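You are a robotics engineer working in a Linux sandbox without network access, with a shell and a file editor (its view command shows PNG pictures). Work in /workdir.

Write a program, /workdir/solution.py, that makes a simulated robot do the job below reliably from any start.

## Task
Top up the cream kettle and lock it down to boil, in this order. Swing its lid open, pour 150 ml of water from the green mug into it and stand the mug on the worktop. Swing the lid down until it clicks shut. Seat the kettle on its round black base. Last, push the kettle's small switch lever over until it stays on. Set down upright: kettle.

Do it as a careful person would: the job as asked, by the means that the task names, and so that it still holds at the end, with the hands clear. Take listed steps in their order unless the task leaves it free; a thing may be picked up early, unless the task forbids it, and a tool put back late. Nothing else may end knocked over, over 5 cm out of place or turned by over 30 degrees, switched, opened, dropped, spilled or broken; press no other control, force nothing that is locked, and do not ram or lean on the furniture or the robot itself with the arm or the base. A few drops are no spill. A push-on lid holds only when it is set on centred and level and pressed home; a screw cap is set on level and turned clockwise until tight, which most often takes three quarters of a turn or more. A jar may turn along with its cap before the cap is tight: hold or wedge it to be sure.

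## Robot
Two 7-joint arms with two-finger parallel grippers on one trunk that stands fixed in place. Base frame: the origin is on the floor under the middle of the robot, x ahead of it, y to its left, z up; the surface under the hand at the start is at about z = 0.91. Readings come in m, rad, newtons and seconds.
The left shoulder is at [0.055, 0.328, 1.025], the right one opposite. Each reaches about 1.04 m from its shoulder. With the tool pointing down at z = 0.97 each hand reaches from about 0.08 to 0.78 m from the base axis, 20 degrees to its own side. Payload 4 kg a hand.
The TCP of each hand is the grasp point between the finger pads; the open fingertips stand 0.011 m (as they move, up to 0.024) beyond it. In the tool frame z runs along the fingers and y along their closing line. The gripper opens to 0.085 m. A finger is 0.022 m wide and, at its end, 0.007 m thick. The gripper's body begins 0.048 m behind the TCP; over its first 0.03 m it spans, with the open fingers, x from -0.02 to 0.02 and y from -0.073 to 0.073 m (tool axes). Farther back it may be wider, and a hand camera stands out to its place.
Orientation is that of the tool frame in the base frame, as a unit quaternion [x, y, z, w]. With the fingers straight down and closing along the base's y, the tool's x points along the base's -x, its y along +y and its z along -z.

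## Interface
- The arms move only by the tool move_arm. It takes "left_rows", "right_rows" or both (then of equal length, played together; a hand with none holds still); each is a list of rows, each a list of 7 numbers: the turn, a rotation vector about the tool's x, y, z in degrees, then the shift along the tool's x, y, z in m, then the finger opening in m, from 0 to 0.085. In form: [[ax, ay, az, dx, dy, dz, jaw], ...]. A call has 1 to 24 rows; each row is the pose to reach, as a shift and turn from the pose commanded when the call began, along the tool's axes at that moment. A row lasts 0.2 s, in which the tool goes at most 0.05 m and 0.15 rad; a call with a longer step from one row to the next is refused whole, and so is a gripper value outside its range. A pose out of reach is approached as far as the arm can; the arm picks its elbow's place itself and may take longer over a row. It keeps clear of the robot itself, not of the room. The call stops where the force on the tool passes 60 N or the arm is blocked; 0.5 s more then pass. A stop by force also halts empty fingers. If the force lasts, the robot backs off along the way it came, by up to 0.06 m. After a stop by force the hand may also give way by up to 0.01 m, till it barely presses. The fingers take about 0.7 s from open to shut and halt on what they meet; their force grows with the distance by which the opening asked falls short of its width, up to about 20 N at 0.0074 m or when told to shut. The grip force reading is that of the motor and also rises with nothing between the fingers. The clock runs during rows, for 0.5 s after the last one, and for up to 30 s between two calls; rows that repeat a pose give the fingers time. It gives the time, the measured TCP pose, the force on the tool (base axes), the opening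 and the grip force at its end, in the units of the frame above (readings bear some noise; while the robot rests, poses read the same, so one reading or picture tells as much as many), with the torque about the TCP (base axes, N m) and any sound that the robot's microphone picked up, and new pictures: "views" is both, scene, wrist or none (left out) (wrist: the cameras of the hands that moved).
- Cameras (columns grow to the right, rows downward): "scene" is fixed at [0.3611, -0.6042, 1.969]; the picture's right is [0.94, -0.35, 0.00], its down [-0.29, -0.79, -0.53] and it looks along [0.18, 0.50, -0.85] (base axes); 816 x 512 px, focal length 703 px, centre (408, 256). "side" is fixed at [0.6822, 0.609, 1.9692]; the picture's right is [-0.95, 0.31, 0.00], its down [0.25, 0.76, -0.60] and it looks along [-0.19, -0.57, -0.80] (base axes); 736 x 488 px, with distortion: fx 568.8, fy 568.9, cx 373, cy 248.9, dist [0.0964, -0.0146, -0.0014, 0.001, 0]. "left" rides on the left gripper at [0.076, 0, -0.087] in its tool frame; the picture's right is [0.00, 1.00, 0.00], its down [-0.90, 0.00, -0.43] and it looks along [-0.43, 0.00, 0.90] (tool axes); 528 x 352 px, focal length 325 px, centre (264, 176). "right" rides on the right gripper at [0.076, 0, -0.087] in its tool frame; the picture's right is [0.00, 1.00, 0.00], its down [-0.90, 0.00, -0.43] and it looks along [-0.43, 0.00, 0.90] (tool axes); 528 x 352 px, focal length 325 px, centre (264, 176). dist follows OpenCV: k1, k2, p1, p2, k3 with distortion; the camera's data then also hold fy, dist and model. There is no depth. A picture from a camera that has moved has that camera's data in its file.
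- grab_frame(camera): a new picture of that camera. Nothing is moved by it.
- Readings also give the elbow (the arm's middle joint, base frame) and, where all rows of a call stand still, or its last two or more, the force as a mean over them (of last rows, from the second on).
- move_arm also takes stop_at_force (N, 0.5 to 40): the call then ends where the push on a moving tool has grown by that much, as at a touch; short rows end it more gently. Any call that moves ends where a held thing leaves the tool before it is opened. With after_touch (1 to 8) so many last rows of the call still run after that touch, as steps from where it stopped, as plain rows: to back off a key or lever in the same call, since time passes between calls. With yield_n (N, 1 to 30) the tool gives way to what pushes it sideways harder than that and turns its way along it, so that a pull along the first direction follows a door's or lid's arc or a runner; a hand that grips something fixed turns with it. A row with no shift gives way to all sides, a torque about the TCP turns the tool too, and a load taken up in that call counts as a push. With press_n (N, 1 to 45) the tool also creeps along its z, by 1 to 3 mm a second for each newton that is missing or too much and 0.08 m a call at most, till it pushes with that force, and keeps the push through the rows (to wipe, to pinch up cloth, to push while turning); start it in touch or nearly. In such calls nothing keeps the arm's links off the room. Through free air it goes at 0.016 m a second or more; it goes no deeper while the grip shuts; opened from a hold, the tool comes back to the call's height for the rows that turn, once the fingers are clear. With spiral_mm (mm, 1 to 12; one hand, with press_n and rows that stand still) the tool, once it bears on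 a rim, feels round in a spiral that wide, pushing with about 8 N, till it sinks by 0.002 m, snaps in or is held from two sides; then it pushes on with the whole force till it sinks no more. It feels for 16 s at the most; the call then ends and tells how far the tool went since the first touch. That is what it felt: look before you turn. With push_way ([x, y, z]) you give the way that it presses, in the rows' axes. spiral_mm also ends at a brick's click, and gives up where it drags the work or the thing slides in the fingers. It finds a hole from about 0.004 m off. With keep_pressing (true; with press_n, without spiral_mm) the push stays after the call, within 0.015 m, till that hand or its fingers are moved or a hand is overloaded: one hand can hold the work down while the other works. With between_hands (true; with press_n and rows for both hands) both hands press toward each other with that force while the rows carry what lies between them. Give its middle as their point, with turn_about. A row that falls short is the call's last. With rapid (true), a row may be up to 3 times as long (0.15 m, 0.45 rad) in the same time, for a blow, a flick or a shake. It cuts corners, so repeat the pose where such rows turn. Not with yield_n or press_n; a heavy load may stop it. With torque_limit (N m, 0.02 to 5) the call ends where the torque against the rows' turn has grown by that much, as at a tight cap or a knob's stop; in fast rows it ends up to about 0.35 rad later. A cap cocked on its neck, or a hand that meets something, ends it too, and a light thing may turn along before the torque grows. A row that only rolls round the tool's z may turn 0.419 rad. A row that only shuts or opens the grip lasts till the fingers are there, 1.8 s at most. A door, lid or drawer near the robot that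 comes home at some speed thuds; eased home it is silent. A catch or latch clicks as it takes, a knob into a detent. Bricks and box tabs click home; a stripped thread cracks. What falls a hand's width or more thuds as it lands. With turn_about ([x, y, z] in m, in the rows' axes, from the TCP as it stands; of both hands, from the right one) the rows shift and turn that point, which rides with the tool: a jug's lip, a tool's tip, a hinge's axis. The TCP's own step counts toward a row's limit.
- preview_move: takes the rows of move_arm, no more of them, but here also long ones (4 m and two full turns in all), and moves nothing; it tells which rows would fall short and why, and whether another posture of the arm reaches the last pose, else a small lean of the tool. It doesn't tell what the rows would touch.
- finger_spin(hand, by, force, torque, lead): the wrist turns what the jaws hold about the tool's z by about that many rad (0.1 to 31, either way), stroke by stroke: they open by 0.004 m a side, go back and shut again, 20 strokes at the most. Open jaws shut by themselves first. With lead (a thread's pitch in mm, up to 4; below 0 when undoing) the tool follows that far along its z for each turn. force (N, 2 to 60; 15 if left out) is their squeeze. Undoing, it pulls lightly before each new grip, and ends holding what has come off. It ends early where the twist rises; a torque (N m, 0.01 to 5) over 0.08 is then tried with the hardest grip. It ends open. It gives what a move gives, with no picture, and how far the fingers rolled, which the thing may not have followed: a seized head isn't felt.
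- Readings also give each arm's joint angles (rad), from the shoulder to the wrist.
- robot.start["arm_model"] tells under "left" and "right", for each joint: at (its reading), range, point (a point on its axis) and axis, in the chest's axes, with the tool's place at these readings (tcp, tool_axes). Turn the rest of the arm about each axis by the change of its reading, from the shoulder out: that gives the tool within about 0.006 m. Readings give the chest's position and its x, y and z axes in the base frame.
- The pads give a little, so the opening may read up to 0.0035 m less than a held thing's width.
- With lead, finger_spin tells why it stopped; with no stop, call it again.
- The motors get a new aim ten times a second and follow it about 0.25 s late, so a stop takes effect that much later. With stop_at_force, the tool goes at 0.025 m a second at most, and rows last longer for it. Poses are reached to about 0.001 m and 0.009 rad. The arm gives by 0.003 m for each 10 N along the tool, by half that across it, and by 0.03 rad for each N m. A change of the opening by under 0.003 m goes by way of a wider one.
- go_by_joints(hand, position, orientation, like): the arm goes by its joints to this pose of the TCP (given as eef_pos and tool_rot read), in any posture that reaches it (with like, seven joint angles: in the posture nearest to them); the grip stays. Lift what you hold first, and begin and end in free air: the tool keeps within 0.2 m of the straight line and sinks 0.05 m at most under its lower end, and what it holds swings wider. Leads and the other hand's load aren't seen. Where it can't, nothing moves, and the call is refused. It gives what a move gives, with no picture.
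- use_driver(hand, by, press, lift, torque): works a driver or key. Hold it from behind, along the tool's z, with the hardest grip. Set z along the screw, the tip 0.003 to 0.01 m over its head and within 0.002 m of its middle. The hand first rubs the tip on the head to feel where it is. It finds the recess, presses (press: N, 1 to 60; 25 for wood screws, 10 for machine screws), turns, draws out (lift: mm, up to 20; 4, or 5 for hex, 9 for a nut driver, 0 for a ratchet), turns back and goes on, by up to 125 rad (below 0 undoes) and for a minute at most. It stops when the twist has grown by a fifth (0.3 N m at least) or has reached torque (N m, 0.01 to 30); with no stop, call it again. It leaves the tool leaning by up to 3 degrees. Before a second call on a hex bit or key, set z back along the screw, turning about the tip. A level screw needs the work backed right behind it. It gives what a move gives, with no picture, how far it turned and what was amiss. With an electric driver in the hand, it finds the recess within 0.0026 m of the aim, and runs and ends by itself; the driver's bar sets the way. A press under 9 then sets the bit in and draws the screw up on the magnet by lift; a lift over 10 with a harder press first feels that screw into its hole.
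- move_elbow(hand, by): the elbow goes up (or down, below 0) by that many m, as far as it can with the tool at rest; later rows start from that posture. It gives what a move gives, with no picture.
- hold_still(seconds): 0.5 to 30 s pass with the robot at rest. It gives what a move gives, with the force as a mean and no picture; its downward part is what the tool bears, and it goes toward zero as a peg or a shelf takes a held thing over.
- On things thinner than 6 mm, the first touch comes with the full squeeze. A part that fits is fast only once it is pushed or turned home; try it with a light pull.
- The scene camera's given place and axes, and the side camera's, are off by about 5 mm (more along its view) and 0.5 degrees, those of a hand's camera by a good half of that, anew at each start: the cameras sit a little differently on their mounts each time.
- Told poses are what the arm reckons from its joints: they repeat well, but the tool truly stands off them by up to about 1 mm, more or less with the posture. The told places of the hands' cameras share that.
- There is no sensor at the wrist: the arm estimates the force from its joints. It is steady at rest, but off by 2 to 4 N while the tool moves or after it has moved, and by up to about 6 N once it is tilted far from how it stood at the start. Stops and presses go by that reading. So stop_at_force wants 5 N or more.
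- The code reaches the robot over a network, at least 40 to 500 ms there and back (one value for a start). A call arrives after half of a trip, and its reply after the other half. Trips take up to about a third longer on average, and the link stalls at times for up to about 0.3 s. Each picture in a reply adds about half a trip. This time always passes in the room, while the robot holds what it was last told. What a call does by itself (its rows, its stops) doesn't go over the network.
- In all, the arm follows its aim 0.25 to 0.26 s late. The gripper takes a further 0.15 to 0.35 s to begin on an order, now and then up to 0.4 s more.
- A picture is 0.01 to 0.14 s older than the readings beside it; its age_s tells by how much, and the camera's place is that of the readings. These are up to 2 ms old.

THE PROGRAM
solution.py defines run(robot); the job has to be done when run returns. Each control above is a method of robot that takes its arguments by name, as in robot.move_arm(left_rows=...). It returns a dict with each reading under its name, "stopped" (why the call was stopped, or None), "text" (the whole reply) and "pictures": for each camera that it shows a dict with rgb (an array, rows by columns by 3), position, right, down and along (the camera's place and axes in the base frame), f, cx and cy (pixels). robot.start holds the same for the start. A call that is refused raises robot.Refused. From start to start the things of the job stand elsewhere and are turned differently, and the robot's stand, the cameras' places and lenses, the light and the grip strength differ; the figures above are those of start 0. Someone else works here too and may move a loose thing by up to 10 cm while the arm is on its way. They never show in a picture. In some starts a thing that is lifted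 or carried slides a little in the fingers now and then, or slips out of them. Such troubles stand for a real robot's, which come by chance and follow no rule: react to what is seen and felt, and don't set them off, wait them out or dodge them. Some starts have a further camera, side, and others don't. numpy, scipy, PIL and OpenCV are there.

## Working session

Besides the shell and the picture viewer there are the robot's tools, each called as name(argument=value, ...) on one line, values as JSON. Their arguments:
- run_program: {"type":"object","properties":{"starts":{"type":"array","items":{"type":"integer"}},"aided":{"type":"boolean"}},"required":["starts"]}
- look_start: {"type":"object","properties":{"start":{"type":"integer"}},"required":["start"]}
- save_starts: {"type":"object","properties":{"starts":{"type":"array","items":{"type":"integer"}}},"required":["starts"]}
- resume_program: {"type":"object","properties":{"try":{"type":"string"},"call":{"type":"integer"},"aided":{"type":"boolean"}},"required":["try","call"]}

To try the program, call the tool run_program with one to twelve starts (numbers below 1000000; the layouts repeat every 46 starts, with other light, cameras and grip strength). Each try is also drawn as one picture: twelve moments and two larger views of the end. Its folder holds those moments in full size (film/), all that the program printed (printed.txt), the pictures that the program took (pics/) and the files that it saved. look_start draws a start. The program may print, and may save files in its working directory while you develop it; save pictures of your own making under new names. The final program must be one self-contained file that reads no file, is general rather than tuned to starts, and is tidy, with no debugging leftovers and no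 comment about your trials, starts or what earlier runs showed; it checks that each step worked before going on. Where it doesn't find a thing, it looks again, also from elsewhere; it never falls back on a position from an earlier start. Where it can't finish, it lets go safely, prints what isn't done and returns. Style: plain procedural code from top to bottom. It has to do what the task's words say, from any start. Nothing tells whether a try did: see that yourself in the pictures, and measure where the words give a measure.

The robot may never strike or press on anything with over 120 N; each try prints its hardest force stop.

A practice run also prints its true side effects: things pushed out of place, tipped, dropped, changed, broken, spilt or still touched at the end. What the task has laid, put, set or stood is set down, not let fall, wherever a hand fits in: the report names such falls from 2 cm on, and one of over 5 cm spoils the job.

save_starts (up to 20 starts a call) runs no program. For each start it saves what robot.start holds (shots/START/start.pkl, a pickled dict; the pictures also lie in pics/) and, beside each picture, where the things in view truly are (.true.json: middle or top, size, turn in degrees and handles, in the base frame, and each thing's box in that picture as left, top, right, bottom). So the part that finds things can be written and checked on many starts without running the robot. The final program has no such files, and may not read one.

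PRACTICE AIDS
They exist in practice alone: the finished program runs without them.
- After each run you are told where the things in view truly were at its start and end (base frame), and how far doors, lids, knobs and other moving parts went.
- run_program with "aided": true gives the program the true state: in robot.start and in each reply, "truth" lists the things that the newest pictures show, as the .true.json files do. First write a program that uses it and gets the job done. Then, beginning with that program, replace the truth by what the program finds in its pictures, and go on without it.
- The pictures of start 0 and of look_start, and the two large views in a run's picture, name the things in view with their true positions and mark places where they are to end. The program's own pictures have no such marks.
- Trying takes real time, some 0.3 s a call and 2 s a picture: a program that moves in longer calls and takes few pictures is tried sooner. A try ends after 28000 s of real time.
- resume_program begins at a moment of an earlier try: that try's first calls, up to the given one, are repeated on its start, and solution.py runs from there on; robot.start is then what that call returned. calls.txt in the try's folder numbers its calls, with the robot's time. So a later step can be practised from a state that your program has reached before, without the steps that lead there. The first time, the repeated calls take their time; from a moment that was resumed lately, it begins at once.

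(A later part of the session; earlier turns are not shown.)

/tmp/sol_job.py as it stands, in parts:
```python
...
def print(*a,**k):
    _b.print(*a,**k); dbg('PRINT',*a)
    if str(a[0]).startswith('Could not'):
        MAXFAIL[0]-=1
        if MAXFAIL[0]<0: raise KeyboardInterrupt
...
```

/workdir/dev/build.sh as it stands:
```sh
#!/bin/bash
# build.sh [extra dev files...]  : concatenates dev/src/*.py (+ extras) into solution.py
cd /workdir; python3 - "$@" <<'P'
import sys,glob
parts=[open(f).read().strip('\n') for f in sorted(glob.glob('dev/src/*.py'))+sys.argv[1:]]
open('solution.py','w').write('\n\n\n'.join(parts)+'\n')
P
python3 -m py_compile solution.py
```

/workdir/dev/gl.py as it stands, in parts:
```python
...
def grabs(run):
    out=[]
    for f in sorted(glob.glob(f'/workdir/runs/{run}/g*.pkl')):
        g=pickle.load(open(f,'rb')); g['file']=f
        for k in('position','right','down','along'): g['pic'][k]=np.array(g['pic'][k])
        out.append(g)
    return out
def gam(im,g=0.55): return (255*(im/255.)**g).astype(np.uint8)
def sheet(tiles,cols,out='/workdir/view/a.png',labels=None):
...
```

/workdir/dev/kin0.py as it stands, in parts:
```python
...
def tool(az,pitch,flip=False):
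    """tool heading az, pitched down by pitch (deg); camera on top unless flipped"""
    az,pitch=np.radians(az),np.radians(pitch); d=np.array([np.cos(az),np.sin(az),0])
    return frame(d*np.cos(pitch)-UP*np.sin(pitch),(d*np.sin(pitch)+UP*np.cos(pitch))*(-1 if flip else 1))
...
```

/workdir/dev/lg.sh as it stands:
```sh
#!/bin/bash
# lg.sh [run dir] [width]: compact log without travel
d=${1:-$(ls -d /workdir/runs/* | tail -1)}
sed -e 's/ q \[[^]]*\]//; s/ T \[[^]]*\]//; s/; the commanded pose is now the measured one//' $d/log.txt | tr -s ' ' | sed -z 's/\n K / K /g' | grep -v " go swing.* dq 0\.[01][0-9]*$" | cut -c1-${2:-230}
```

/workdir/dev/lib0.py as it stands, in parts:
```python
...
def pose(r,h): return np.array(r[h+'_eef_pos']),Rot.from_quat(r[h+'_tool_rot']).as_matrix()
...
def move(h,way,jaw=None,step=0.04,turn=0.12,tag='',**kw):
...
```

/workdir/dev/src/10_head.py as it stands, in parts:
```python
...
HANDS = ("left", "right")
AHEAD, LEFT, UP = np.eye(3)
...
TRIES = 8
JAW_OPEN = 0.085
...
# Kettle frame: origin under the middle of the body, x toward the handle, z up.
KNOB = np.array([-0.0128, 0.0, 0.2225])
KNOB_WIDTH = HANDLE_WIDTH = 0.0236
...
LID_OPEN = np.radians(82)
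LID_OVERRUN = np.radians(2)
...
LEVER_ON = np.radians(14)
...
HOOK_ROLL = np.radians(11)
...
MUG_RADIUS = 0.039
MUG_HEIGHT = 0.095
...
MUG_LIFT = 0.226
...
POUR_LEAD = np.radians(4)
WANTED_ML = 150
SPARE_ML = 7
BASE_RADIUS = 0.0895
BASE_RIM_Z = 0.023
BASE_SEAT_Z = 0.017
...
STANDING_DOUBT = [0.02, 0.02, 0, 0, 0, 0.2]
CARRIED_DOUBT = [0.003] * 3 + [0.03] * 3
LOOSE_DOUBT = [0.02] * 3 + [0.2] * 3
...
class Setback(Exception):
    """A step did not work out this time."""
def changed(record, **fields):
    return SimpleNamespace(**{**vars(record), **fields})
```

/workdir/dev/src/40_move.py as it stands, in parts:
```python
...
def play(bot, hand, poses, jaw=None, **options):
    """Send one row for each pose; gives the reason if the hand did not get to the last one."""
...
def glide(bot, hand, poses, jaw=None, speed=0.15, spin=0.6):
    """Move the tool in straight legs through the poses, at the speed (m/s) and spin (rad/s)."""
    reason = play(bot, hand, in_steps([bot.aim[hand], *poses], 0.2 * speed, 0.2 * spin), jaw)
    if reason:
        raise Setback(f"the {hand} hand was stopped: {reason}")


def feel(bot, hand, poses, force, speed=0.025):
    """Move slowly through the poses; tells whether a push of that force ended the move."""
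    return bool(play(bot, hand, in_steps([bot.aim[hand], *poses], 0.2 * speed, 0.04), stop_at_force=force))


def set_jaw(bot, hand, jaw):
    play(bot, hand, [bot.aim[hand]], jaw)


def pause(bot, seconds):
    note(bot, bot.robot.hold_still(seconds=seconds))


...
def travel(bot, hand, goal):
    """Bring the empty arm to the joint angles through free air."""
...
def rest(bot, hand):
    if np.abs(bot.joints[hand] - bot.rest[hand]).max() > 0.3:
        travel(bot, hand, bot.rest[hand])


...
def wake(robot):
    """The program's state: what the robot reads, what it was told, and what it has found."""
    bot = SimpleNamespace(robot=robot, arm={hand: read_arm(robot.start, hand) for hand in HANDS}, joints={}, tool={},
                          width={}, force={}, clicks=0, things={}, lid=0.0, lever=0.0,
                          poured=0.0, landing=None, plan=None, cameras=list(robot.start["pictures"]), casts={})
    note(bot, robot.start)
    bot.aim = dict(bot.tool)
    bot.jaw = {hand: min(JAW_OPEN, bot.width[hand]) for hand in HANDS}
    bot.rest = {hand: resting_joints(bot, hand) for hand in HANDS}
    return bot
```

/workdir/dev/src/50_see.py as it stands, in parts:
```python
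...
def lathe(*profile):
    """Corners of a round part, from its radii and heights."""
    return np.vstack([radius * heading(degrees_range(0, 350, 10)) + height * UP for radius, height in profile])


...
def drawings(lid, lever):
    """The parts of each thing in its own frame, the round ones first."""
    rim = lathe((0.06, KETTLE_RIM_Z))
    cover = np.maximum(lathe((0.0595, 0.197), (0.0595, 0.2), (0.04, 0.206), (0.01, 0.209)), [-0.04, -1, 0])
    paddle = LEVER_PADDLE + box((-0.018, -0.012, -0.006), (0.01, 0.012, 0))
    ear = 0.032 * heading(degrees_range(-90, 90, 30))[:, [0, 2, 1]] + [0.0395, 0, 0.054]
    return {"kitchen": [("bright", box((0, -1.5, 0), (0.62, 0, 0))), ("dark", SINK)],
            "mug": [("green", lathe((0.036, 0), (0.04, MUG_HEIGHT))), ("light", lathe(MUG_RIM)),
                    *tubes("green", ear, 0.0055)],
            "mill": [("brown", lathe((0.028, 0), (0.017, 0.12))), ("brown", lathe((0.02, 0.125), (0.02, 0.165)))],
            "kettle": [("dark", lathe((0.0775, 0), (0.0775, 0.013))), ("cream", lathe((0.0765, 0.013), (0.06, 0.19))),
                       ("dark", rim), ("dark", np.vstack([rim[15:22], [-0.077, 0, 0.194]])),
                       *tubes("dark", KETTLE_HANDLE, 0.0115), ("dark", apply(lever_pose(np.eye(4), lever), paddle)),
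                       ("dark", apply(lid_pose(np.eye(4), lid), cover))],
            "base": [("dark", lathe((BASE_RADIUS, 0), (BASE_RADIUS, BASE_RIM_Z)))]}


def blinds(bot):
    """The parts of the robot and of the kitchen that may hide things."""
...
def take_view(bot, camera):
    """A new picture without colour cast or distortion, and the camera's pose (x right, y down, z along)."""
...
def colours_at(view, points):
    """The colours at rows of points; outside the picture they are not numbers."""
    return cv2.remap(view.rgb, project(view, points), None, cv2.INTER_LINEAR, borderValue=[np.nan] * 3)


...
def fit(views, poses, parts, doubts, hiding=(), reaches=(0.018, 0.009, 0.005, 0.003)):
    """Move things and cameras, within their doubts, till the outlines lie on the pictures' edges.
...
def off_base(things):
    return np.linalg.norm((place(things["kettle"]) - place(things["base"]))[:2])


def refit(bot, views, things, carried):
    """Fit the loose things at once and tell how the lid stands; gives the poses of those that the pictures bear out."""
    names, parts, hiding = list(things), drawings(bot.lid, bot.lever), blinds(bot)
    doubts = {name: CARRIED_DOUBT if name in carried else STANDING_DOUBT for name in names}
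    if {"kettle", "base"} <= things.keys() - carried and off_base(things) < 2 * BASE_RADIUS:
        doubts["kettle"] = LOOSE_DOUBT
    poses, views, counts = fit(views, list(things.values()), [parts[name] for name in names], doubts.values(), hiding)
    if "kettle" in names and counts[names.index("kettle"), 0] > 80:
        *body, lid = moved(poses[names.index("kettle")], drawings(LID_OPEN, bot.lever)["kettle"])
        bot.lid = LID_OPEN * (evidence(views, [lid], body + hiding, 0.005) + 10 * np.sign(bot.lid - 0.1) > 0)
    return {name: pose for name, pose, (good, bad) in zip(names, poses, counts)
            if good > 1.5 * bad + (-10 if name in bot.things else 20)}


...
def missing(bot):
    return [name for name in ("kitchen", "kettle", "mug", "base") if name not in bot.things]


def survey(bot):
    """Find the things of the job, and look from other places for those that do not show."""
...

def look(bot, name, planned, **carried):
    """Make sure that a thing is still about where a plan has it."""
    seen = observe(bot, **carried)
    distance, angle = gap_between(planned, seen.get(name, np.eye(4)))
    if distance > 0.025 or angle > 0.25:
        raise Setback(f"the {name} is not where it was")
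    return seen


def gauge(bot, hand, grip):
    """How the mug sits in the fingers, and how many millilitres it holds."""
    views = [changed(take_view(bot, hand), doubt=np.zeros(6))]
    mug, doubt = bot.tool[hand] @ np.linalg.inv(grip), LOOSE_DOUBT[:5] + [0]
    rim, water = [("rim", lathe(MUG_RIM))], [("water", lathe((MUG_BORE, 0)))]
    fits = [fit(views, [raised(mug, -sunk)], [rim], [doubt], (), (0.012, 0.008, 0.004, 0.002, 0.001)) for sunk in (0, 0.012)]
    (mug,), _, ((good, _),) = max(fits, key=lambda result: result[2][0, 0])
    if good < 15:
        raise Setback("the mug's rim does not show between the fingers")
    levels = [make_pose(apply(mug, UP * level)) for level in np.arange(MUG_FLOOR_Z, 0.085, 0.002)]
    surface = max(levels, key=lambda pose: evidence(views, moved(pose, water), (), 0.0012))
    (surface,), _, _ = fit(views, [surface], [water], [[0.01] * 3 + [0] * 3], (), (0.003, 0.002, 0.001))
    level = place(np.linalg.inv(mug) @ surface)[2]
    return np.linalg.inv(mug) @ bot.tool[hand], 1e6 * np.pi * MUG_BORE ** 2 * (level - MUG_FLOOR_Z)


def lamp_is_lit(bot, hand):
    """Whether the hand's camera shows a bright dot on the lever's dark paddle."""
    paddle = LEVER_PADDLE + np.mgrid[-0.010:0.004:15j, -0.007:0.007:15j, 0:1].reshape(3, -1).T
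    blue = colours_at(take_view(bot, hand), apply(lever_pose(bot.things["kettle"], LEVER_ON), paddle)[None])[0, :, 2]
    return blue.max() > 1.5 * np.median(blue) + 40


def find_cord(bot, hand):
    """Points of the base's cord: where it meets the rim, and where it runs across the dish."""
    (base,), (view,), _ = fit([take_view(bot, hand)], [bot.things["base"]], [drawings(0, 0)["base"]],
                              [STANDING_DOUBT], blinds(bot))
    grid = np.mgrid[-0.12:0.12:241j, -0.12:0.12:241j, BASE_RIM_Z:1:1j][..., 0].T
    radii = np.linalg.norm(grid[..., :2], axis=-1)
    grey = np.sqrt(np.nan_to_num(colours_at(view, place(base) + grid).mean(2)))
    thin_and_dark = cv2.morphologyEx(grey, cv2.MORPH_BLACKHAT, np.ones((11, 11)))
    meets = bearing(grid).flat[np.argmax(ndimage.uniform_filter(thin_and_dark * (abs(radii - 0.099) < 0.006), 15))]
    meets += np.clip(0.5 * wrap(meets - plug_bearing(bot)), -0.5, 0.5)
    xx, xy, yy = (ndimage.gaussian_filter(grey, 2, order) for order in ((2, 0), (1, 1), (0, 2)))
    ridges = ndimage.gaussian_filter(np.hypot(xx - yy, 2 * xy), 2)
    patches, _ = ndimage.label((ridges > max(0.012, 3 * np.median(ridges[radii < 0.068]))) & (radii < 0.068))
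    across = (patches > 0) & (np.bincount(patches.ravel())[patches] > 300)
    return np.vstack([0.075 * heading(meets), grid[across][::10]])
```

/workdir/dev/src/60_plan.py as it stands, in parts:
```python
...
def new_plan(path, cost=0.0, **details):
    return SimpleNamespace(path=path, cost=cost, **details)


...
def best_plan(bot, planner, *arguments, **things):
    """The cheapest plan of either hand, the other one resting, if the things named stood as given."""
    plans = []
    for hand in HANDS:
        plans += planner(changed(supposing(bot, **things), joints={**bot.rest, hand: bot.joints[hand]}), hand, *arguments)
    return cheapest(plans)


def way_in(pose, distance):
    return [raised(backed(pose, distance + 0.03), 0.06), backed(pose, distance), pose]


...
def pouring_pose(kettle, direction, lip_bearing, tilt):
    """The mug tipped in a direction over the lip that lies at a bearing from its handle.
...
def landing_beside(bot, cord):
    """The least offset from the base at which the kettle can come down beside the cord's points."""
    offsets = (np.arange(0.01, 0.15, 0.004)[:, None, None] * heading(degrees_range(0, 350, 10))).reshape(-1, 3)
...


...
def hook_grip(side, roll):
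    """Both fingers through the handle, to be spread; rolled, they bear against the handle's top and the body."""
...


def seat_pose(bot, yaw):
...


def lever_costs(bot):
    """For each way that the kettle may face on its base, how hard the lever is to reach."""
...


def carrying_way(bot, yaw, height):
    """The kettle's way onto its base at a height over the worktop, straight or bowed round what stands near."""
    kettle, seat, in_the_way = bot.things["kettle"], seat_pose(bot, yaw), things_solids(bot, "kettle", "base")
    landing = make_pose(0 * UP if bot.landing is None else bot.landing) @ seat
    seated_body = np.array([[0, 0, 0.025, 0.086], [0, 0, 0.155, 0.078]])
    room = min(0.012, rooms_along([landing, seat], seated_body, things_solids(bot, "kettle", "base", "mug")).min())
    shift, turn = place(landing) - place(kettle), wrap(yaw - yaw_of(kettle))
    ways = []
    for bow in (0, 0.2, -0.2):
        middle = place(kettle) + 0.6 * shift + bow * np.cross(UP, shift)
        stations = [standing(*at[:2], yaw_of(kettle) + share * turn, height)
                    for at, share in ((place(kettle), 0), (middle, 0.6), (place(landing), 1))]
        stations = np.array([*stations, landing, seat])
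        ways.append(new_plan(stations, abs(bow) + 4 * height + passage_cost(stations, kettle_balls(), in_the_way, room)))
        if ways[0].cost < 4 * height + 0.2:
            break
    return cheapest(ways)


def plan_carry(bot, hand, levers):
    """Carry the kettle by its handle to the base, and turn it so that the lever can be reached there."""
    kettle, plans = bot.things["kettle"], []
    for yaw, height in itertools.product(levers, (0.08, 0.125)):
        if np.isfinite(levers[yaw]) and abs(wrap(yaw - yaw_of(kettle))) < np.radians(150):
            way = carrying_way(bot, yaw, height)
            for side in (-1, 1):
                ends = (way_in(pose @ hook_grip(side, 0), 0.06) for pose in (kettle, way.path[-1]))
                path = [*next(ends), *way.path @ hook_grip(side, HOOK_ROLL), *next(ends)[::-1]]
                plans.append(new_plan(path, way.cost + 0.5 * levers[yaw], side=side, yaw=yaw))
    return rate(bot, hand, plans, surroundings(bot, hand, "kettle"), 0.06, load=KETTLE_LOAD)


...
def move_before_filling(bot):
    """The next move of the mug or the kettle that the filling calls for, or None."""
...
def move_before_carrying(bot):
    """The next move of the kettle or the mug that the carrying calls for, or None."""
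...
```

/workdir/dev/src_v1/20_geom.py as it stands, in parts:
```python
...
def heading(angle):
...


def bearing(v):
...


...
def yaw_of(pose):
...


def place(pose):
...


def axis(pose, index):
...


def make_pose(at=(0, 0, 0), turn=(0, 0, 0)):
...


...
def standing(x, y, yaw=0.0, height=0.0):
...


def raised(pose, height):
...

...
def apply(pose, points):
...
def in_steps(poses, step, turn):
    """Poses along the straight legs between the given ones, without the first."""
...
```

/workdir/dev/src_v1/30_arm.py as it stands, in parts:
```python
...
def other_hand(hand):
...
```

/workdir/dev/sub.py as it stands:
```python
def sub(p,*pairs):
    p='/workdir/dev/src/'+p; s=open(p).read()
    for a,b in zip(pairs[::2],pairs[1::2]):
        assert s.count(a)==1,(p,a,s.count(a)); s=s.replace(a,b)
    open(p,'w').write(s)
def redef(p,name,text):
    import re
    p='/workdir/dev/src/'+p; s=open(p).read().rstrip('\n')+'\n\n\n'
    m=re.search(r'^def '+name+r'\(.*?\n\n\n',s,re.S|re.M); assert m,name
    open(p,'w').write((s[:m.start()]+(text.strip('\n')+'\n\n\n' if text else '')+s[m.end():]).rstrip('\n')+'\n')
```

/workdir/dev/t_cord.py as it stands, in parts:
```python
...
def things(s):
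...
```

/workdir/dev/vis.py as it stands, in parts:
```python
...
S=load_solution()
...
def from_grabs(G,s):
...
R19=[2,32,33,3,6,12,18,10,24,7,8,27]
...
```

```bash
cd /workdir/dev; cat > src/70_job.py <<'EOF'
# ---------------------------------------------------------------- taking hold and letting go

def begin(bot, plan, name):
    """Bring a plan's hand to the first pose of its path."""
    if not np.isfinite(plan.cost):
        raise Setback(f"neither hand can get at the {name}")
    rest(bot, other_hand(plan.hand))
    set_jaw(bot, plan.hand, plan.jaw)
    travel(bot, plan.hand, plan.joints)


def reach(bot, plan, name):
    """Bring the hand to a plan's grip, looking on the way; gives the path, moved along with the thing."""
    planned = bot.things[name]
    begin(bot, plan, name)
    for stop in (1, 2):
        path = look(bot, name, planned)[name] @ np.linalg.inv(planned) @ plan.path
        bot.plan = plan
        if feel(bot, plan.hand, [path[stop]], 12):
            raise Setback(f"the hand met something on its way to the {name}")
    return path


def check_hold(bot, part, width):
    if abs(bot.width[bot.plan.hand] - width) > 0.005:
        raise Setback(f"the {part} is not between the fingers")


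def pinch(bot, part, width):
    set_jaw(bot, bot.plan.hand, 0)
    check_hold(bot, part, width)


def held(bot):
    """The pose of the thing that is being carried."""
    return bot.tool[bot.plan.hand] @ np.linalg.inv(bot.plan.grip)


def let_go(bot):
    """Free the fingers of the hand that is at work, and draw it back."""
    plan, bot.plan = bot.plan, None
    if plan:
        set_jaw(bot, plan.hand, plan.jaw)
        glide(bot, plan.hand, way_in(bot.aim[plan.hand], 0.06)[1::-1], speed=0.08)


def stand_back(bot):
    let_go(bot)
    for hand in HANDS:
        rest(bot, hand)


# ---------------------------------------------------------------- the mug

def take_mug(bot, plan):
    """Grip the mug and, while it still stands, learn how far off the hand's camera sees it; gives the water in it."""
    reach(bot, plan, "mug")
    pinch(bot, "mug", 2 * MUG_RADIUS)
    seen, water = gauge(bot, plan.hand, held(bot))
    mug = bot.things["mug"] = standing(*apply(seen, MUG_HEIGHT * UP)[:2], yaw_of(seen))
    plan.bias, plan.grip = np.linalg.inv(seen) @ mug, np.linalg.inv(mug) @ bot.tool[plan.hand]
    return water


def check_mug(bot):
    """See how the mug sits in the fingers by now; gives the water in it."""
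    plan = bot.plan
    seen, water = gauge(bot, plan.hand, held(bot) @ np.linalg.inv(plan.bias))
    plan.grip = np.linalg.inv(seen @ plan.bias) @ bot.tool[plan.hand]
    return water


def carry_mug(bot, goal):
    """Move the mug to the goal, starting and ending gently."""
    hand, grip = bot.plan.hand, bot.plan.grip
    check_hold(bot, "mug", 2 * MUG_RADIUS)
    steps = in_steps([bot.aim[hand] @ np.linalg.inv(grip), goal], 0.001, 0.006)
    shares = np.linspace(0, 1, len(steps) // 12 + 4)[1:]
    eased = (len(steps) - 1) * np.sin(shares * np.pi / 2) ** 2
    glide(bot, hand, [steps[round(number)] @ grip for number in eased], speed=0.24, spin=0.72)


def stand_mug(bot, spot):
    """Lower the mug until it stands at the spot, however it now sits in the fingers."""
    plan = bot.plan
    carry_mug(bot, raised(spot, 0.02))
    with contextlib.suppress(Setback):
        check_mug(bot)
    if not feel(bot, plan.hand, [raised(spot, 0.004) @ plan.grip], 8):
        feel(bot, plan.hand, [raised(spot, -0.003) @ plan.grip], 6, speed=0.006)
    bot.things["mug"] = spot


def shift_mug(bot, plan):
    take_mug(bot, plan)
    spot = bot.things["mug"]
    try:
        carry_mug(bot, raised(spot, plan.lift))
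        carry_mug(bot, raised(plan.goal, plan.lift))
        spot = plan.goal
    finally:
        stand_mug(bot, spot)


def tilt_that_keeps(water):
    """The tilt at which so many millilitres stay in the mug."""
    return np.radians(np.interp(water, [0, 25, 57, 86, 117, 177, 200, 320], [81, 74, 69, 64, 59, 50, 46, 15]))


def tip_mug(bot, water, keep):
    """Tip the mug over the kettle in one even pour, till it keeps about so much of its water, and right it."""
    plan = bot.plan
    brim, last = tilt_that_keeps(water), tilt_that_keeps(keep) + POUR_LEAD
    steady = min(brim + 0.14, last)
    rows = np.cumsum([0, 2, brim / 0.08, 5, (last - steady) / 0.032 + 0.1, 3, (last - 0.3) / 0.135, 3, 2])
    tilts = np.interp(np.arange(1, rows[-1] + 1), rows, [0, 0.06, brim - 0.175, steady, last, last, 0.3, 0.05, 0])
    poses = [pouring_pose(bot.things["kettle"], plan.direction, plan.lip, tilt) @ plan.grip for tilt in tilts]
    for part in np.split(poses, [int(rows[2])]):
        if play(bot, plan.hand, part):
            raise Setback("the pouring was stopped")


def pour(bot):
    plan, kettle = best_plan(bot, plan_pour), bot.things["kettle"]
    if plan.cost > 5.5 and rearrange(bot, move_before_filling(bot)):
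        return
    water = take_mug(bot, plan)
    spot, bot.mugful = bot.things["mug"], bot.mugful or water
    try:
        carry_mug(bot, raised(spot, MUG_LIFT))
        for over_kettle in (False, True, True, True, False):
            pause(bot, 1.5)
            water = check_mug(bot)
            bot.poured = bot.mugful - water
            if bot.poured > WANTED_ML - SPARE_ML:
                break
            look(bot, "kettle", kettle, mug=held(bot))
            if not bot.lid:
                raise Setback("the lid does not stand open")
            carry_mug(bot, pouring_pose(bot.things["kettle"], plan.direction, plan.lip, 0))
            if over_kettle:
                tip_mug(bot, water, bot.mugful - WANTED_ML)
    finally:
        carry_mug(bot, raised(spot, MUG_LIFT))
        stand_mug(bot, spot)


# ---------------------------------------------------------------- the kettle

def slide_kettle(bot, plan):
    path = reach(bot, plan, "kettle")
    pinch(bot, "kettle", HANDLE_WIDTH)
    drift = np.linspace(place(path[2]) - place(plan.path[2]), 0 * UP, len(path) - 4)
    way = np.array(path[2:-2])
    way[:, :3, 3] = place(np.array(plan.path[2:-2])) + drift
    glide(bot, plan.hand, way[1:], speed=0.05, spin=0.4)
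    bot.things["kettle"] = plan.goal


def rearrange(bot, move):
    """Make the move, if there is one; tells whether there was."""
    if move:
        (slide_kettle if move.thing == "kettle" else shift_mug)(bot, move)
    return bool(move)


def swing_lid(bot, angle):
    plan = best_plan(bot, plan_lid, bot.lid, angle)
    path = reach(bot, plan, "kettle")
    pinch(bot, "lid's knob", KNOB_WIDTH)
    glide(bot, plan.hand, path[3:-3], speed=0.05, spin=0.5)
    feel(bot, plan.hand, [path[-3]], 12, speed=0.01)
    check_hold(bot, "lid's knob", KNOB_WIDTH)
    bot.lid = LID_OPEN * (angle > 0)
    if bot.lid:
        bot.clicks = 0


def open_lid(bot):
    if not rearrange(bot, move_before_filling(bot)):
        swing_lid(bot, LID_OPEN + LID_OVERRUN)


def shut_lid(bot):
    """Swing the lid down; one that is down without having clicked is raised again first."""
    swing_lid(bot, -LID_OVERRUN if bot.lid else LID_OPEN + LID_OVERRUN)


def note_cord(bot, cord):
    bot.cord, bot.landing = cord, landing_beside(bot, cord)


def look_at_cord(bot):
    base = bot.things["base"]
    plan = best_plan(bot, plan_view, place(base), 0.32)
    begin(bot, plan, "base")
    look(bot, "base", base)
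    note_cord(bot, find_cord(bot, plan.hand))


def nudge_base(bot, plan):
    """Press a fingertip into the base's dish and draw the base along."""
    path, hand = reach(bot, plan, "base"), plan.hand
    bot.nudged = True
    feel(bot, hand, [raised(path[3], -0.003)], 6, speed=0.01)
    stroke = in_steps([bot.aim[hand], make_pose(place(path[4] - path[3])) @ bot.aim[hand]], 0.006, 1)
    play(bot, hand, stroke, press_n=9, push_way=(-UP @ bot.aim[hand][:3, :3]).tolist())
    bot.aim[hand], bot.plan = bot.tool[hand], None
    glide(bot, hand, [path[5]], speed=0.06)
    survey(bot)


def hooking_poses(kettle, side):
    """The tool's poses from the slack fingers in the handle to those that just bear the kettle."""
    return [kettle @ hook_grip(side, roll) for roll in np.linspace(0, HOOK_ROLL, 5)]


def steer_kettle(bot, base, offset, leeway):
    """Bring the hanging kettle just over the base's rim, at an offset from its middle; gives how far it had to go."""
    hand, expected = bot.plan.hand, held(bot)
    kettle = look(bot, "base", base, leeway, kettle=expected).get("kettle", expected)
    shift = place(bot.things["base"]) + offset + (BASE_RIM_Z + 0.006) * UP - place(kettle)
    glide(bot, hand, [make_pose(shift) @ bot.aim[hand]], speed=0.03)
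    return np.linalg.norm(shift)


def carry_kettle(bot, plan):
    """Hook the kettle and set it on its base; after a setback it is taken back to where it stood."""
    base = bot.things["base"]
    path = reach(bot, plan, "kettle")
    hand, spot, way_back = plan.hand, bot.things["kettle"], []
    set_jaw(bot, hand, JAW_OPEN)
    unladen = bot.force[hand][2]
    try:
        glide(bot, hand, [*hooking_poses(spot, plan.side), path[3]], speed=0.025, spin=0.15)
        way_back = [path[3]]
        if unladen - bot.force[hand][2] < 6:
            raise Setback("the kettle does not hang on the fingers")
        look(bot, "base", base, kettle=held(bot))
        for station in plan.path[4:6]:
            glide(bot, hand, [station], speed=0.07, spin=0.3)
            way_back.insert(0, station)
        steer_kettle(bot, base, bot.landing, 0.025)
        for _ in range(4):
            if steer_kettle(bot, base, 0, 0.07) < 0.004:
                break
        spot, way_back = standing(*place(bot.aim[hand] @ np.linalg.inv(plan.grip))[:2], plan.yaw, BASE_SEAT_Z), []
    finally:
        glide(bot, hand, way_back, speed=0.07, spin=0.3)
        glide(bot, hand, hooking_poses(spot, plan.side)[::-1], speed=0.015, spin=0.15)
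        bot.things["kettle"] = spot


def seat_kettle(bot):
    """Seat the kettle beside the base's cord; where it already sits aslant, the cord lies under its high side."""
    if off_base(bot.things) < BASE_RADIUS:
        note_cord(bot, np.vstack([bot.cord, -0.04 * heading(bearing(axis(bot.things["kettle"], 2)))]))
    elif rearrange(bot, move_before_carrying(bot)):
        return
    else:
        look_at_cord(bot)
        if np.linalg.norm(bot.landing) > 0.05 and not bot.nudged:
            nudge = best_plan(bot, plan_nudge, bot.landing)
            if np.isfinite(nudge.cost):
                nudge_base(bot, nudge)
                look_at_cord(bot)
        stand_back(bot)
        survey(bot)
    carry_kettle(bot, best_plan(bot, plan_carry, lever_costs(bot)))


def switch_on(bot):
    plan = best_plan(bot, plan_press)
    path = reach(bot, plan, "kettle")
    feel(bot, plan.hand, [raised(path[3], -0.016)], 12, speed=0.01)
    glide(bot, plan.hand, path[2::-1], speed=0.06)
    bot.plan = None
    pause(bot, 1)
    bot.lever = LEVER_ON * lamp_is_lit(bot, plan.hand)


# ---------------------------------------------------------------- the job

def off_seat(bot):
    """How far the kettle's foot is, at the most, from where it belongs on the base."""
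    kettle, foot = bot.things["kettle"], lathe((KETTLE_RADIUS, 0))
    return np.linalg.norm(apply(kettle, foot) - apply(seat_pose(bot, yaw_of(kettle)), foot), axis=1).max()


def steps_left(bot):
    """The parts of the job that are not done, in their order."""
    filled = bot.poured > WANTED_ML - SPARE_ML
    steps = [("open the lid", open_lid, filled or bot.lid),
             ("pour the water", pour, filled),
             ("shut the lid", shut_lid, filled and not bot.lid and bot.clicks),
             ("seat the kettle", seat_kettle, bot.lever or not missing(bot) and off_seat(bot) < 0.006),
             ("switch it on", switch_on, bot.lever)]
    return {words: step for words, step, done in steps if not done}


def run(robot):
    bot = wake(robot)
    tries = collections.Counter()
    while steps_left(bot) and TRIES not in tries.values():
        words = "find the things"
        try:
            stand_back(bot)
            survey(bot)
            words, step = next(iter(steps_left(bot).items()))
            step(bot)
        except (Setback, robot.Refused) as trouble:
            print(f"Could not {words}: {trouble}")
        tries[words] += 1
    with contextlib.suppress(Setback, robot.Refused):
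        stand_back(bot)
    if steps_left(bot):
        print("Not done:", ", ".join(steps_left(bot)))
    else:
        print(f"Done, with {bot.poured:.0f} ml poured.")
EOF
python3 - <<'EOF'
from sub import *
sub('10_head.py','KNOB = np.array','KETTLE_RADIUS = 0.0775\nKNOB = np.array')
sub('40_move.py','''lever=0.0,
                          poured=0.0, landing=None, plan=None, cameras=list(robot.start["pictures"]), casts={})''','''lever=0.0, mugful=None, poured=0.0,
                          cord=None, landing=0 * UP, nudged=False, plan=None, cameras=list(robot.start["pictures"]),
                          casts={})''')
sub('60_plan.py','make_pose(0 * UP if bot.landing is None else bot.landing)','make_pose(bot.landing)',
 '''                path = [*next(ends), *way.path @ hook_grip(side, HOOK_ROLL), *next(ends)[::-1]]
                plans.append(new_plan(path, way.cost + 0.5 * levers[yaw], side=side, yaw=yaw))''',
 '''                grip = hook_grip(side, HOOK_ROLL)
                path = [*next(ends), *way.path @ grip, *next(ends)[::-1]]
                plans.append(new_plan(path, way.cost + 0.5 * levers[yaw], grip=grip, side=side, yaw=yaw))''')
sub('50_see.py','lathe((0.0775, 0), (0.0775, 0.013))','lathe((KETTLE_RADIUS, 0), (KETTLE_RADIUS, 0.013))',
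 '''    doubts = {name: CARRIED_DOUBT if name in carried else STANDING_DOUBT for name in names}
''','''    doubts = {name: ROUND_DOUBT if name in ("base", "mill") else STANDING_DOUBT for name in names}
    doubts.update(dict.fromkeys(carried.keys() & doubts, CARRIED_DOUBT))
''',
 'def look(bot, name, planned, **carried):','def look(bot, name, planned, leeway=0.025, **carried):','distance > 0.025','distance > leeway',
 '''def gauge(bot, hand, grip):
    """How the mug sits in the fingers, and how many millilitres it holds."""
    views = [changed(take_view(bot, hand), doubt=np.zeros(6))]
    mug, doubt = bot.tool[hand] @ np.linalg.inv(grip), LOOSE_DOUBT[:5] + [0]
''','''def gauge(bot, hand, mug):
    """The pose of the mug in the fingers, near the one given, and how many millilitres it holds."""
    views, doubt = [changed(take_view(bot, hand), doubt=np.zeros(6))], LOOSE_DOUBT[:5] + [0]
''','return np.linalg.inv(mug) @ bot.tool[hand], 1e6','return mug, 1e6',
 '[STANDING_DOUBT], blinds(bot))','[ROUND_DOUBT], blinds(bot))')
sub('10_head.py','CARRIED_DOUBT =','ROUND_DOUBT = [0.02, 0.02, 0, 0, 0, 0]\nCARRIED_DOUBT =')
EOF
./build.sh dev/dbg.py
cat > t_c3.py <<'EOF'
from vis import *
tiles=[];lab=[]
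for s in R19:
    G=gl.grabs(f'019_start{s}'); bot,T=from_grabs(G[:3],s); casts={}
    [S.take_view(bot,c) for c in bot.cameras]; casts=bot.casts
    for g in G[4:6]:
        bot,T=from_grabs([g],s); bot.casts=casts; bot.things=T; v=S.take_view(bot,g['cam']); D=S.drawings(0,0)
        (b,),(v,),sc=S.fit([v],[T['base']],[D['base']],[S.STANDING_DOUBT],S.blinds(bot))
        P=S.place(b)+np.mgrid[0.13:-0.13:260j,0.13:-0.13:260j,0.023:1:1j][...,0].transpose(1,2,0)
        im=gl.gam(np.nan_to_num(S.colours_at(v,P)).clip(0,255),0.5).copy()
        cord=S.find_cord(bot,g['cam']); L=S.landing_beside(bot,cord)
        px=lambda p:(int(130-1000*p[1]),int(130-1000*p[0]))
        for p in cord[1:]: cv2.circle(im,px(p),0,(255,255,0),-1)
        cv2.circle(im,px(cord[0]),3,(255,0,255),-1); cv2.circle(im,px(L),78,(0,255,0),1)
        tiles.append(im); lab.append(f"{s} {np.degrees(np.arcsin(-v.pose[2,2])):.0f} L{np.linalg.norm(L)*1000:.0f}")
gl.sheet(tiles,6,labels=lab)
EOF
python3 t_c3.py
```

```text
(no output)
```

View /workdir/view/a.png

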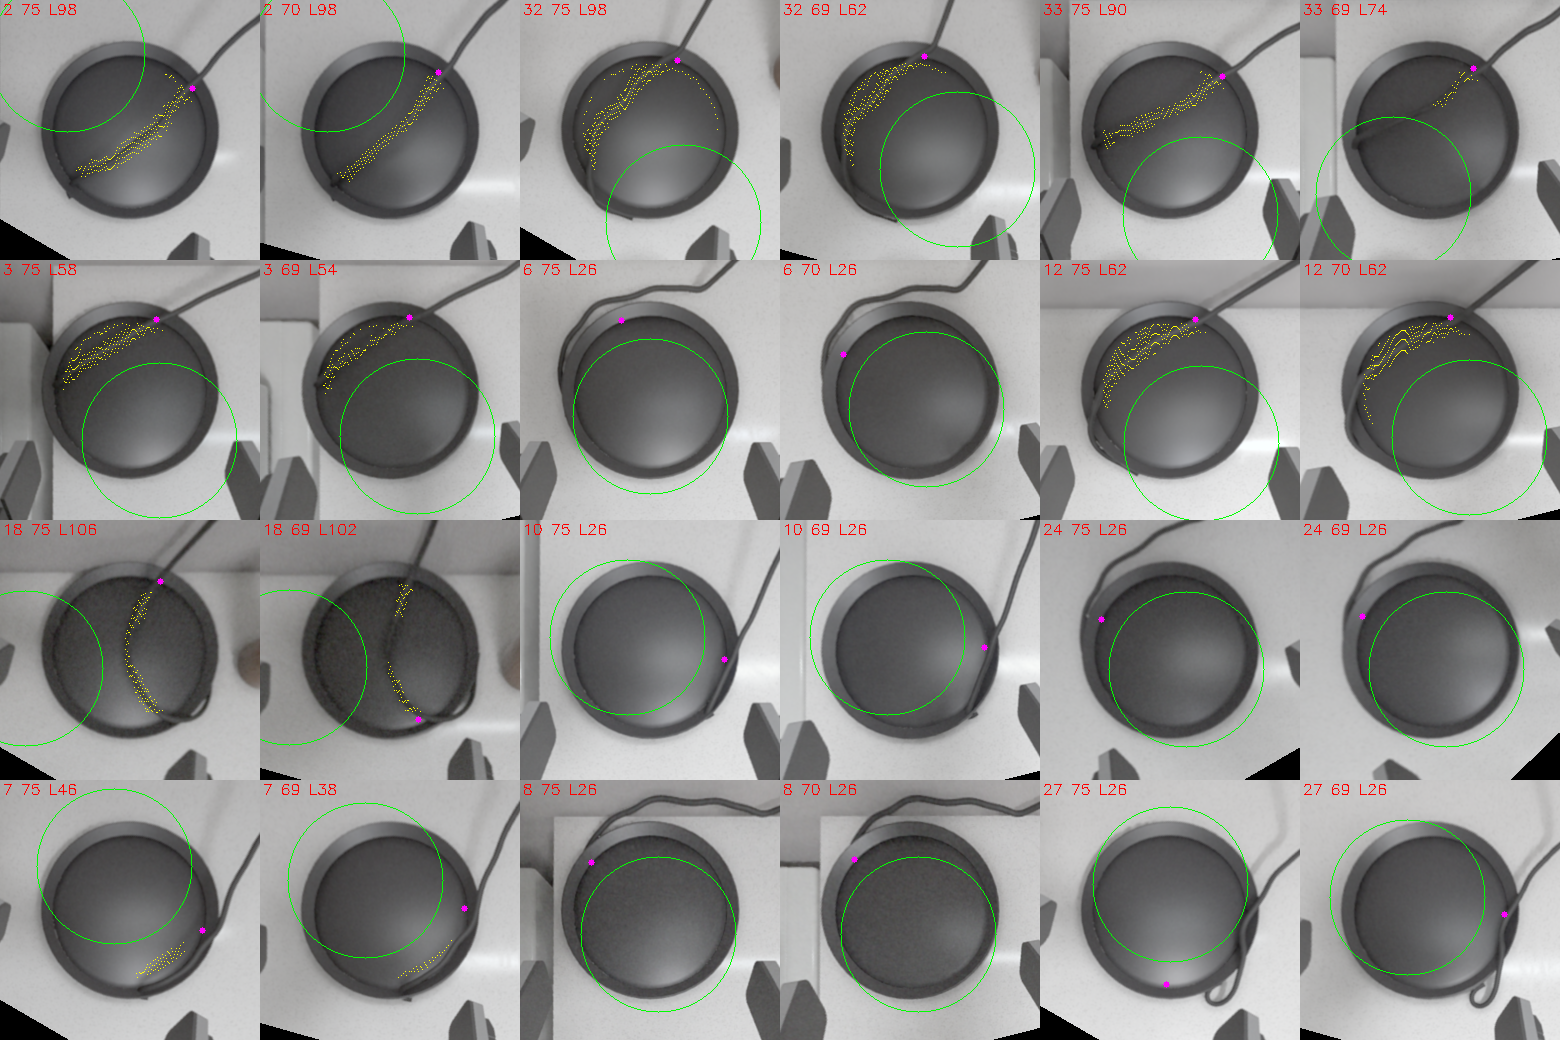

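```bash
cd /workdir/dev; python3 - <<'EOF'
from sub import *
sub('50_see.py','''    patches, _ = ndimage.label((ridges > max(0.012, 3 * np.median(ridges[radii < 0.068]))) & (radii < 0.068))
''','''    patches, _ = ndimage.label((ridges > max(0.008, 2.4 * np.median(ridges[radii < 0.064]))) & (radii < 0.064))
''')
EOF
./build.sh dev/dbg.py; python3 t_c3.py; python3 -c "
import cv2; im=cv2.imread('/workdir/view/a.png'); cv2.imwrite('/workdir/view/a.png',cv2.resize(im,None,fx=0.75,fy=0.75,interpolation=cv2.INTER_AREA))"
```

```text
(no output)
```

View /workdir/view/a.png

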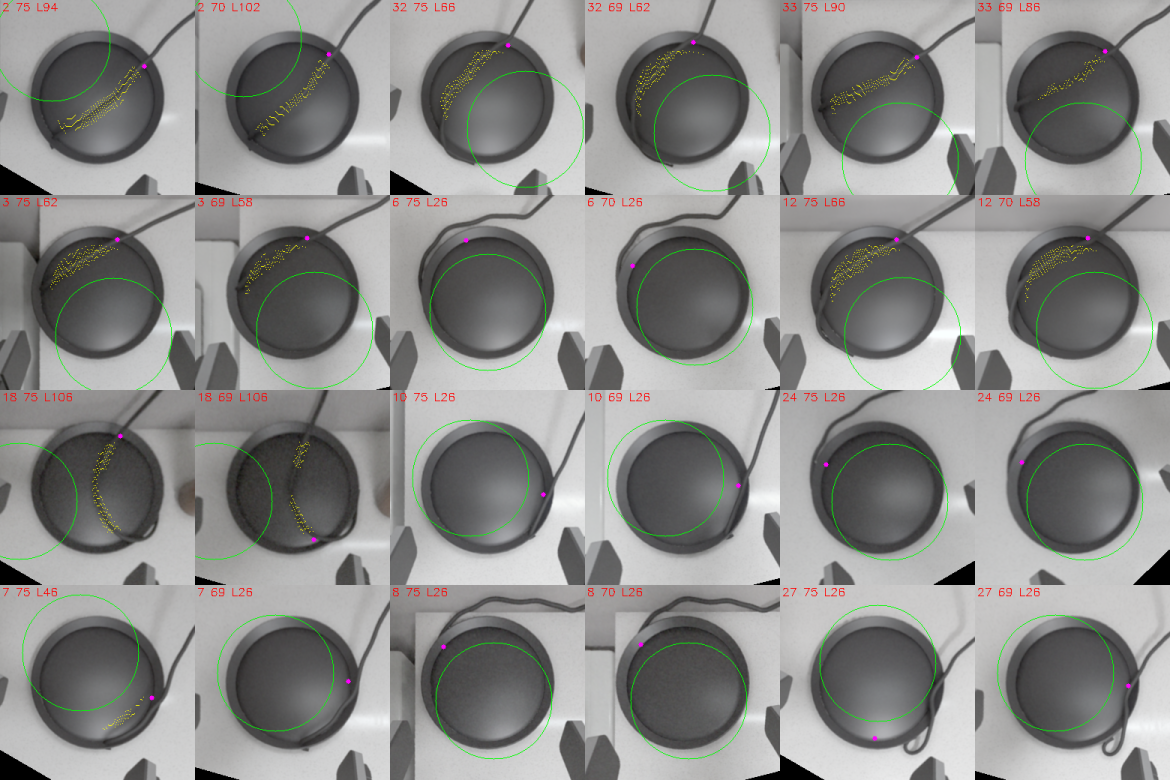

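```bash
cd /workdir/dev; python3 - <<'EOF'
from sub import *
sub('70_job.py','np.linalg.norm(bot.landing) > 0.05 and','np.linalg.norm(bot.landing) > 0.075 and')
EOF
ls ../runs/018_start13/pics | tail -30 | tr '\n' ' '; ./lg.sh ../runs/018_start13 200 | tail -22; python3 - <<'EOF'
import cv2,glob,numpy as np
f=[x for x in sorted(glob.glob('/workdir/runs/018_start13/pics/*.png')) if x.split('/')[-1][:3] in('193','195','199')]
print(f); cv2.imwrite('/workdir/view/a.png',np.hstack([cv2.imread(x) for x in f]))
EOF
```

```text
173_left.json 173_left.png 176_left.json 176_left.png 186_left.json 186_left.png 193_right.json 193_right.png 195_right.json 195_right.png 199_right.json 199_right.png  K [ 0.4853 -0.1458 0.91 ] ypr [-121.6 0. 0. ] lid -0.0 sw 0.0 M [0.544, 0.192, 0.957] 39.0 0
 #1 330.9 (9) mo set_jaw<begin l [0.4073, 0.4406, 1.3416] F [1.47, 0.38, 0.66] w 0.0601 0.1
 #3 342.0 (25) go swing<begin l [0.365, -0.1791, 1.0806] F [-0.1, -0.3, 0.4] w 0.0601 0.0 dq 0.01 K [ 0.4853 -0.1458 0.91 ] ypr [-121.6 0. 0. ] lid -0.0 sw 0.0 M [0.544, 0.192, 0.957] 39.0 0
 #5 346.1 (31) mo feel<reach l [0.391, -0.1942, 1.0194] F [-0.5, 0.4, 2.4] w 0.0601 0.1 K [ 0.4853 -0.1458 0.91 ] ypr [-121.6 0. 0. ] lid -0.0 sw 0.0 M [0.544, 0.192, 0.957] 39.0 0
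 #7 349.8 (37) mo feel<reach l [0.4422, -0.2258, 1.0199] F [-0.5, -0.1, 1.0] w 0.0601 0.2
 #8 351.3 (39) mo set_jaw<seat_kettle l [0.442, -0.2258, 1.0204] F [-0.17, -0.12, 1.3] w 0.0846 0.0
 #9 355.3 (47) mo seat_kettle l [0.4422, -0.2264, 1.0609] F [-0.5, -0.6, -13.8] w 0.0842 0.0
 #10 359.5 (59) mo seat_kettle l [0.6314, -0.0905, 1.0613] F [-0.9, -1.8, -11.6] w 0.0842 0.1
 #11 360.6 (62) mo seat_kettle l [0.6311, -0.0907, 1.0612] F [0.17, -1.49, -11.39] w 0.0842 0.0
 #12 364.1 (71) mo seat_kettle l [0.6306, -0.0908, 1.0368] F [1.5, -1.2, 0.1] w 0.085 0.0
 #13 365.9 (76) mo set_jaw<let_go l [0.6311, -0.0904, 1.037] F [0.58, -0.89, -0.03] w 0.0605 0.2
 #14 368.5 (82) mo let_go<seat_kettle l [0.5424, -0.0746, 1.0963] F [0.7, -1.4, 0.4] w 0.0601 0.1 K [ 0.6462 -0.0023 0.9339] ypr [-100.9 6. -1.8] lid -0.0 sw 0.0 M [0.544, 0.192, 0.957] 39.0 0
 #18 380.8 (99) go swing<swing l [0.4072, 0.4403, 1.3413] F [0.4, -1.5, 0.0] w 0.0601 0.1 dq 0.01 K [ 0.6462 -0.0023 0.9339] ypr [-100.9 6. -1.8] lid -0.0 sw 0.0 M [0.544, 0.192, 0.957] 39.0 0
 #19 382.8 (101) mo set_jaw<begin r [0.4066, -0.4407, 1.3414] F [-1.65, -1.25, 3.67] w 0.0 24.0
 #20 388.3 (110) go swing<begin r [0.4953, -0.0916, 1.106] F [-2.1, -2.1, 3.0] w 0.0 23.7 dq 0.12 K [ 0.6462 -0.0023 0.9339] ypr [-100.9 6. -1.8] lid -0.0 sw 0.0 M [0.544, 0.192, 0.957] 39.0 0
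 #22 393.6 (121) mo feel<reach r [0.5125, -0.0573, 1.0188] F [1.5, -2.7, 5.0] w 0.0 24.1 K [ 0.6462 -0.0023 0.9339] ypr [-100.9 6. -1.8] lid -0.0 sw 0.0 M [0.544, 0.192, 0.957] 39.0 0
 #24 396.4 (126) mo feel<reach r [0.5308, -0.0483, 0.9944] F [-0.3, -2.4, 2.6] w 0.0 24.0
 #25 400.5 (135) mo feel<switch_on r [0.5313, -0.0479, 0.9705] F [-2.6, -1.4, 4.9] w 0.0 19.7 heard: click stopped in row 15 (right hand): the force on the tool changed by as much as was asked; the co
 #26 403.9 (142) mo switch_on r [0.4832, -0.0716, 1.1065] F [-1.0, -1.7, 2.8] w 0.0 24.6 K [ 0.6471 -0.0026 0.9338] ypr [-101.3 6. -1.8] lid -0.0 sw 14.0 M [0.544, 0.192, 0.957] 39.0 0
 #28 410.4 (154) go swing<rest r [0.4071, -0.4403, 1.3415] F [0.6, 1.1, 1.7] w 0.0 23.6 dq 0.04 K [ 0.6471 -0.0026 0.9338] ypr [-101.3 6. -1.8] lid -0.0 sw 14.0 M [0.544, 0.192, 0.957] 39.0 0
PRINT Done, with 150 ml poured.
['/workdir/runs/018_start13/pics/193_right.png', '/workdir/runs/018_start13/pics/195_right.png', '/workdir/runs/018_start13/pics/199_right.png']
```

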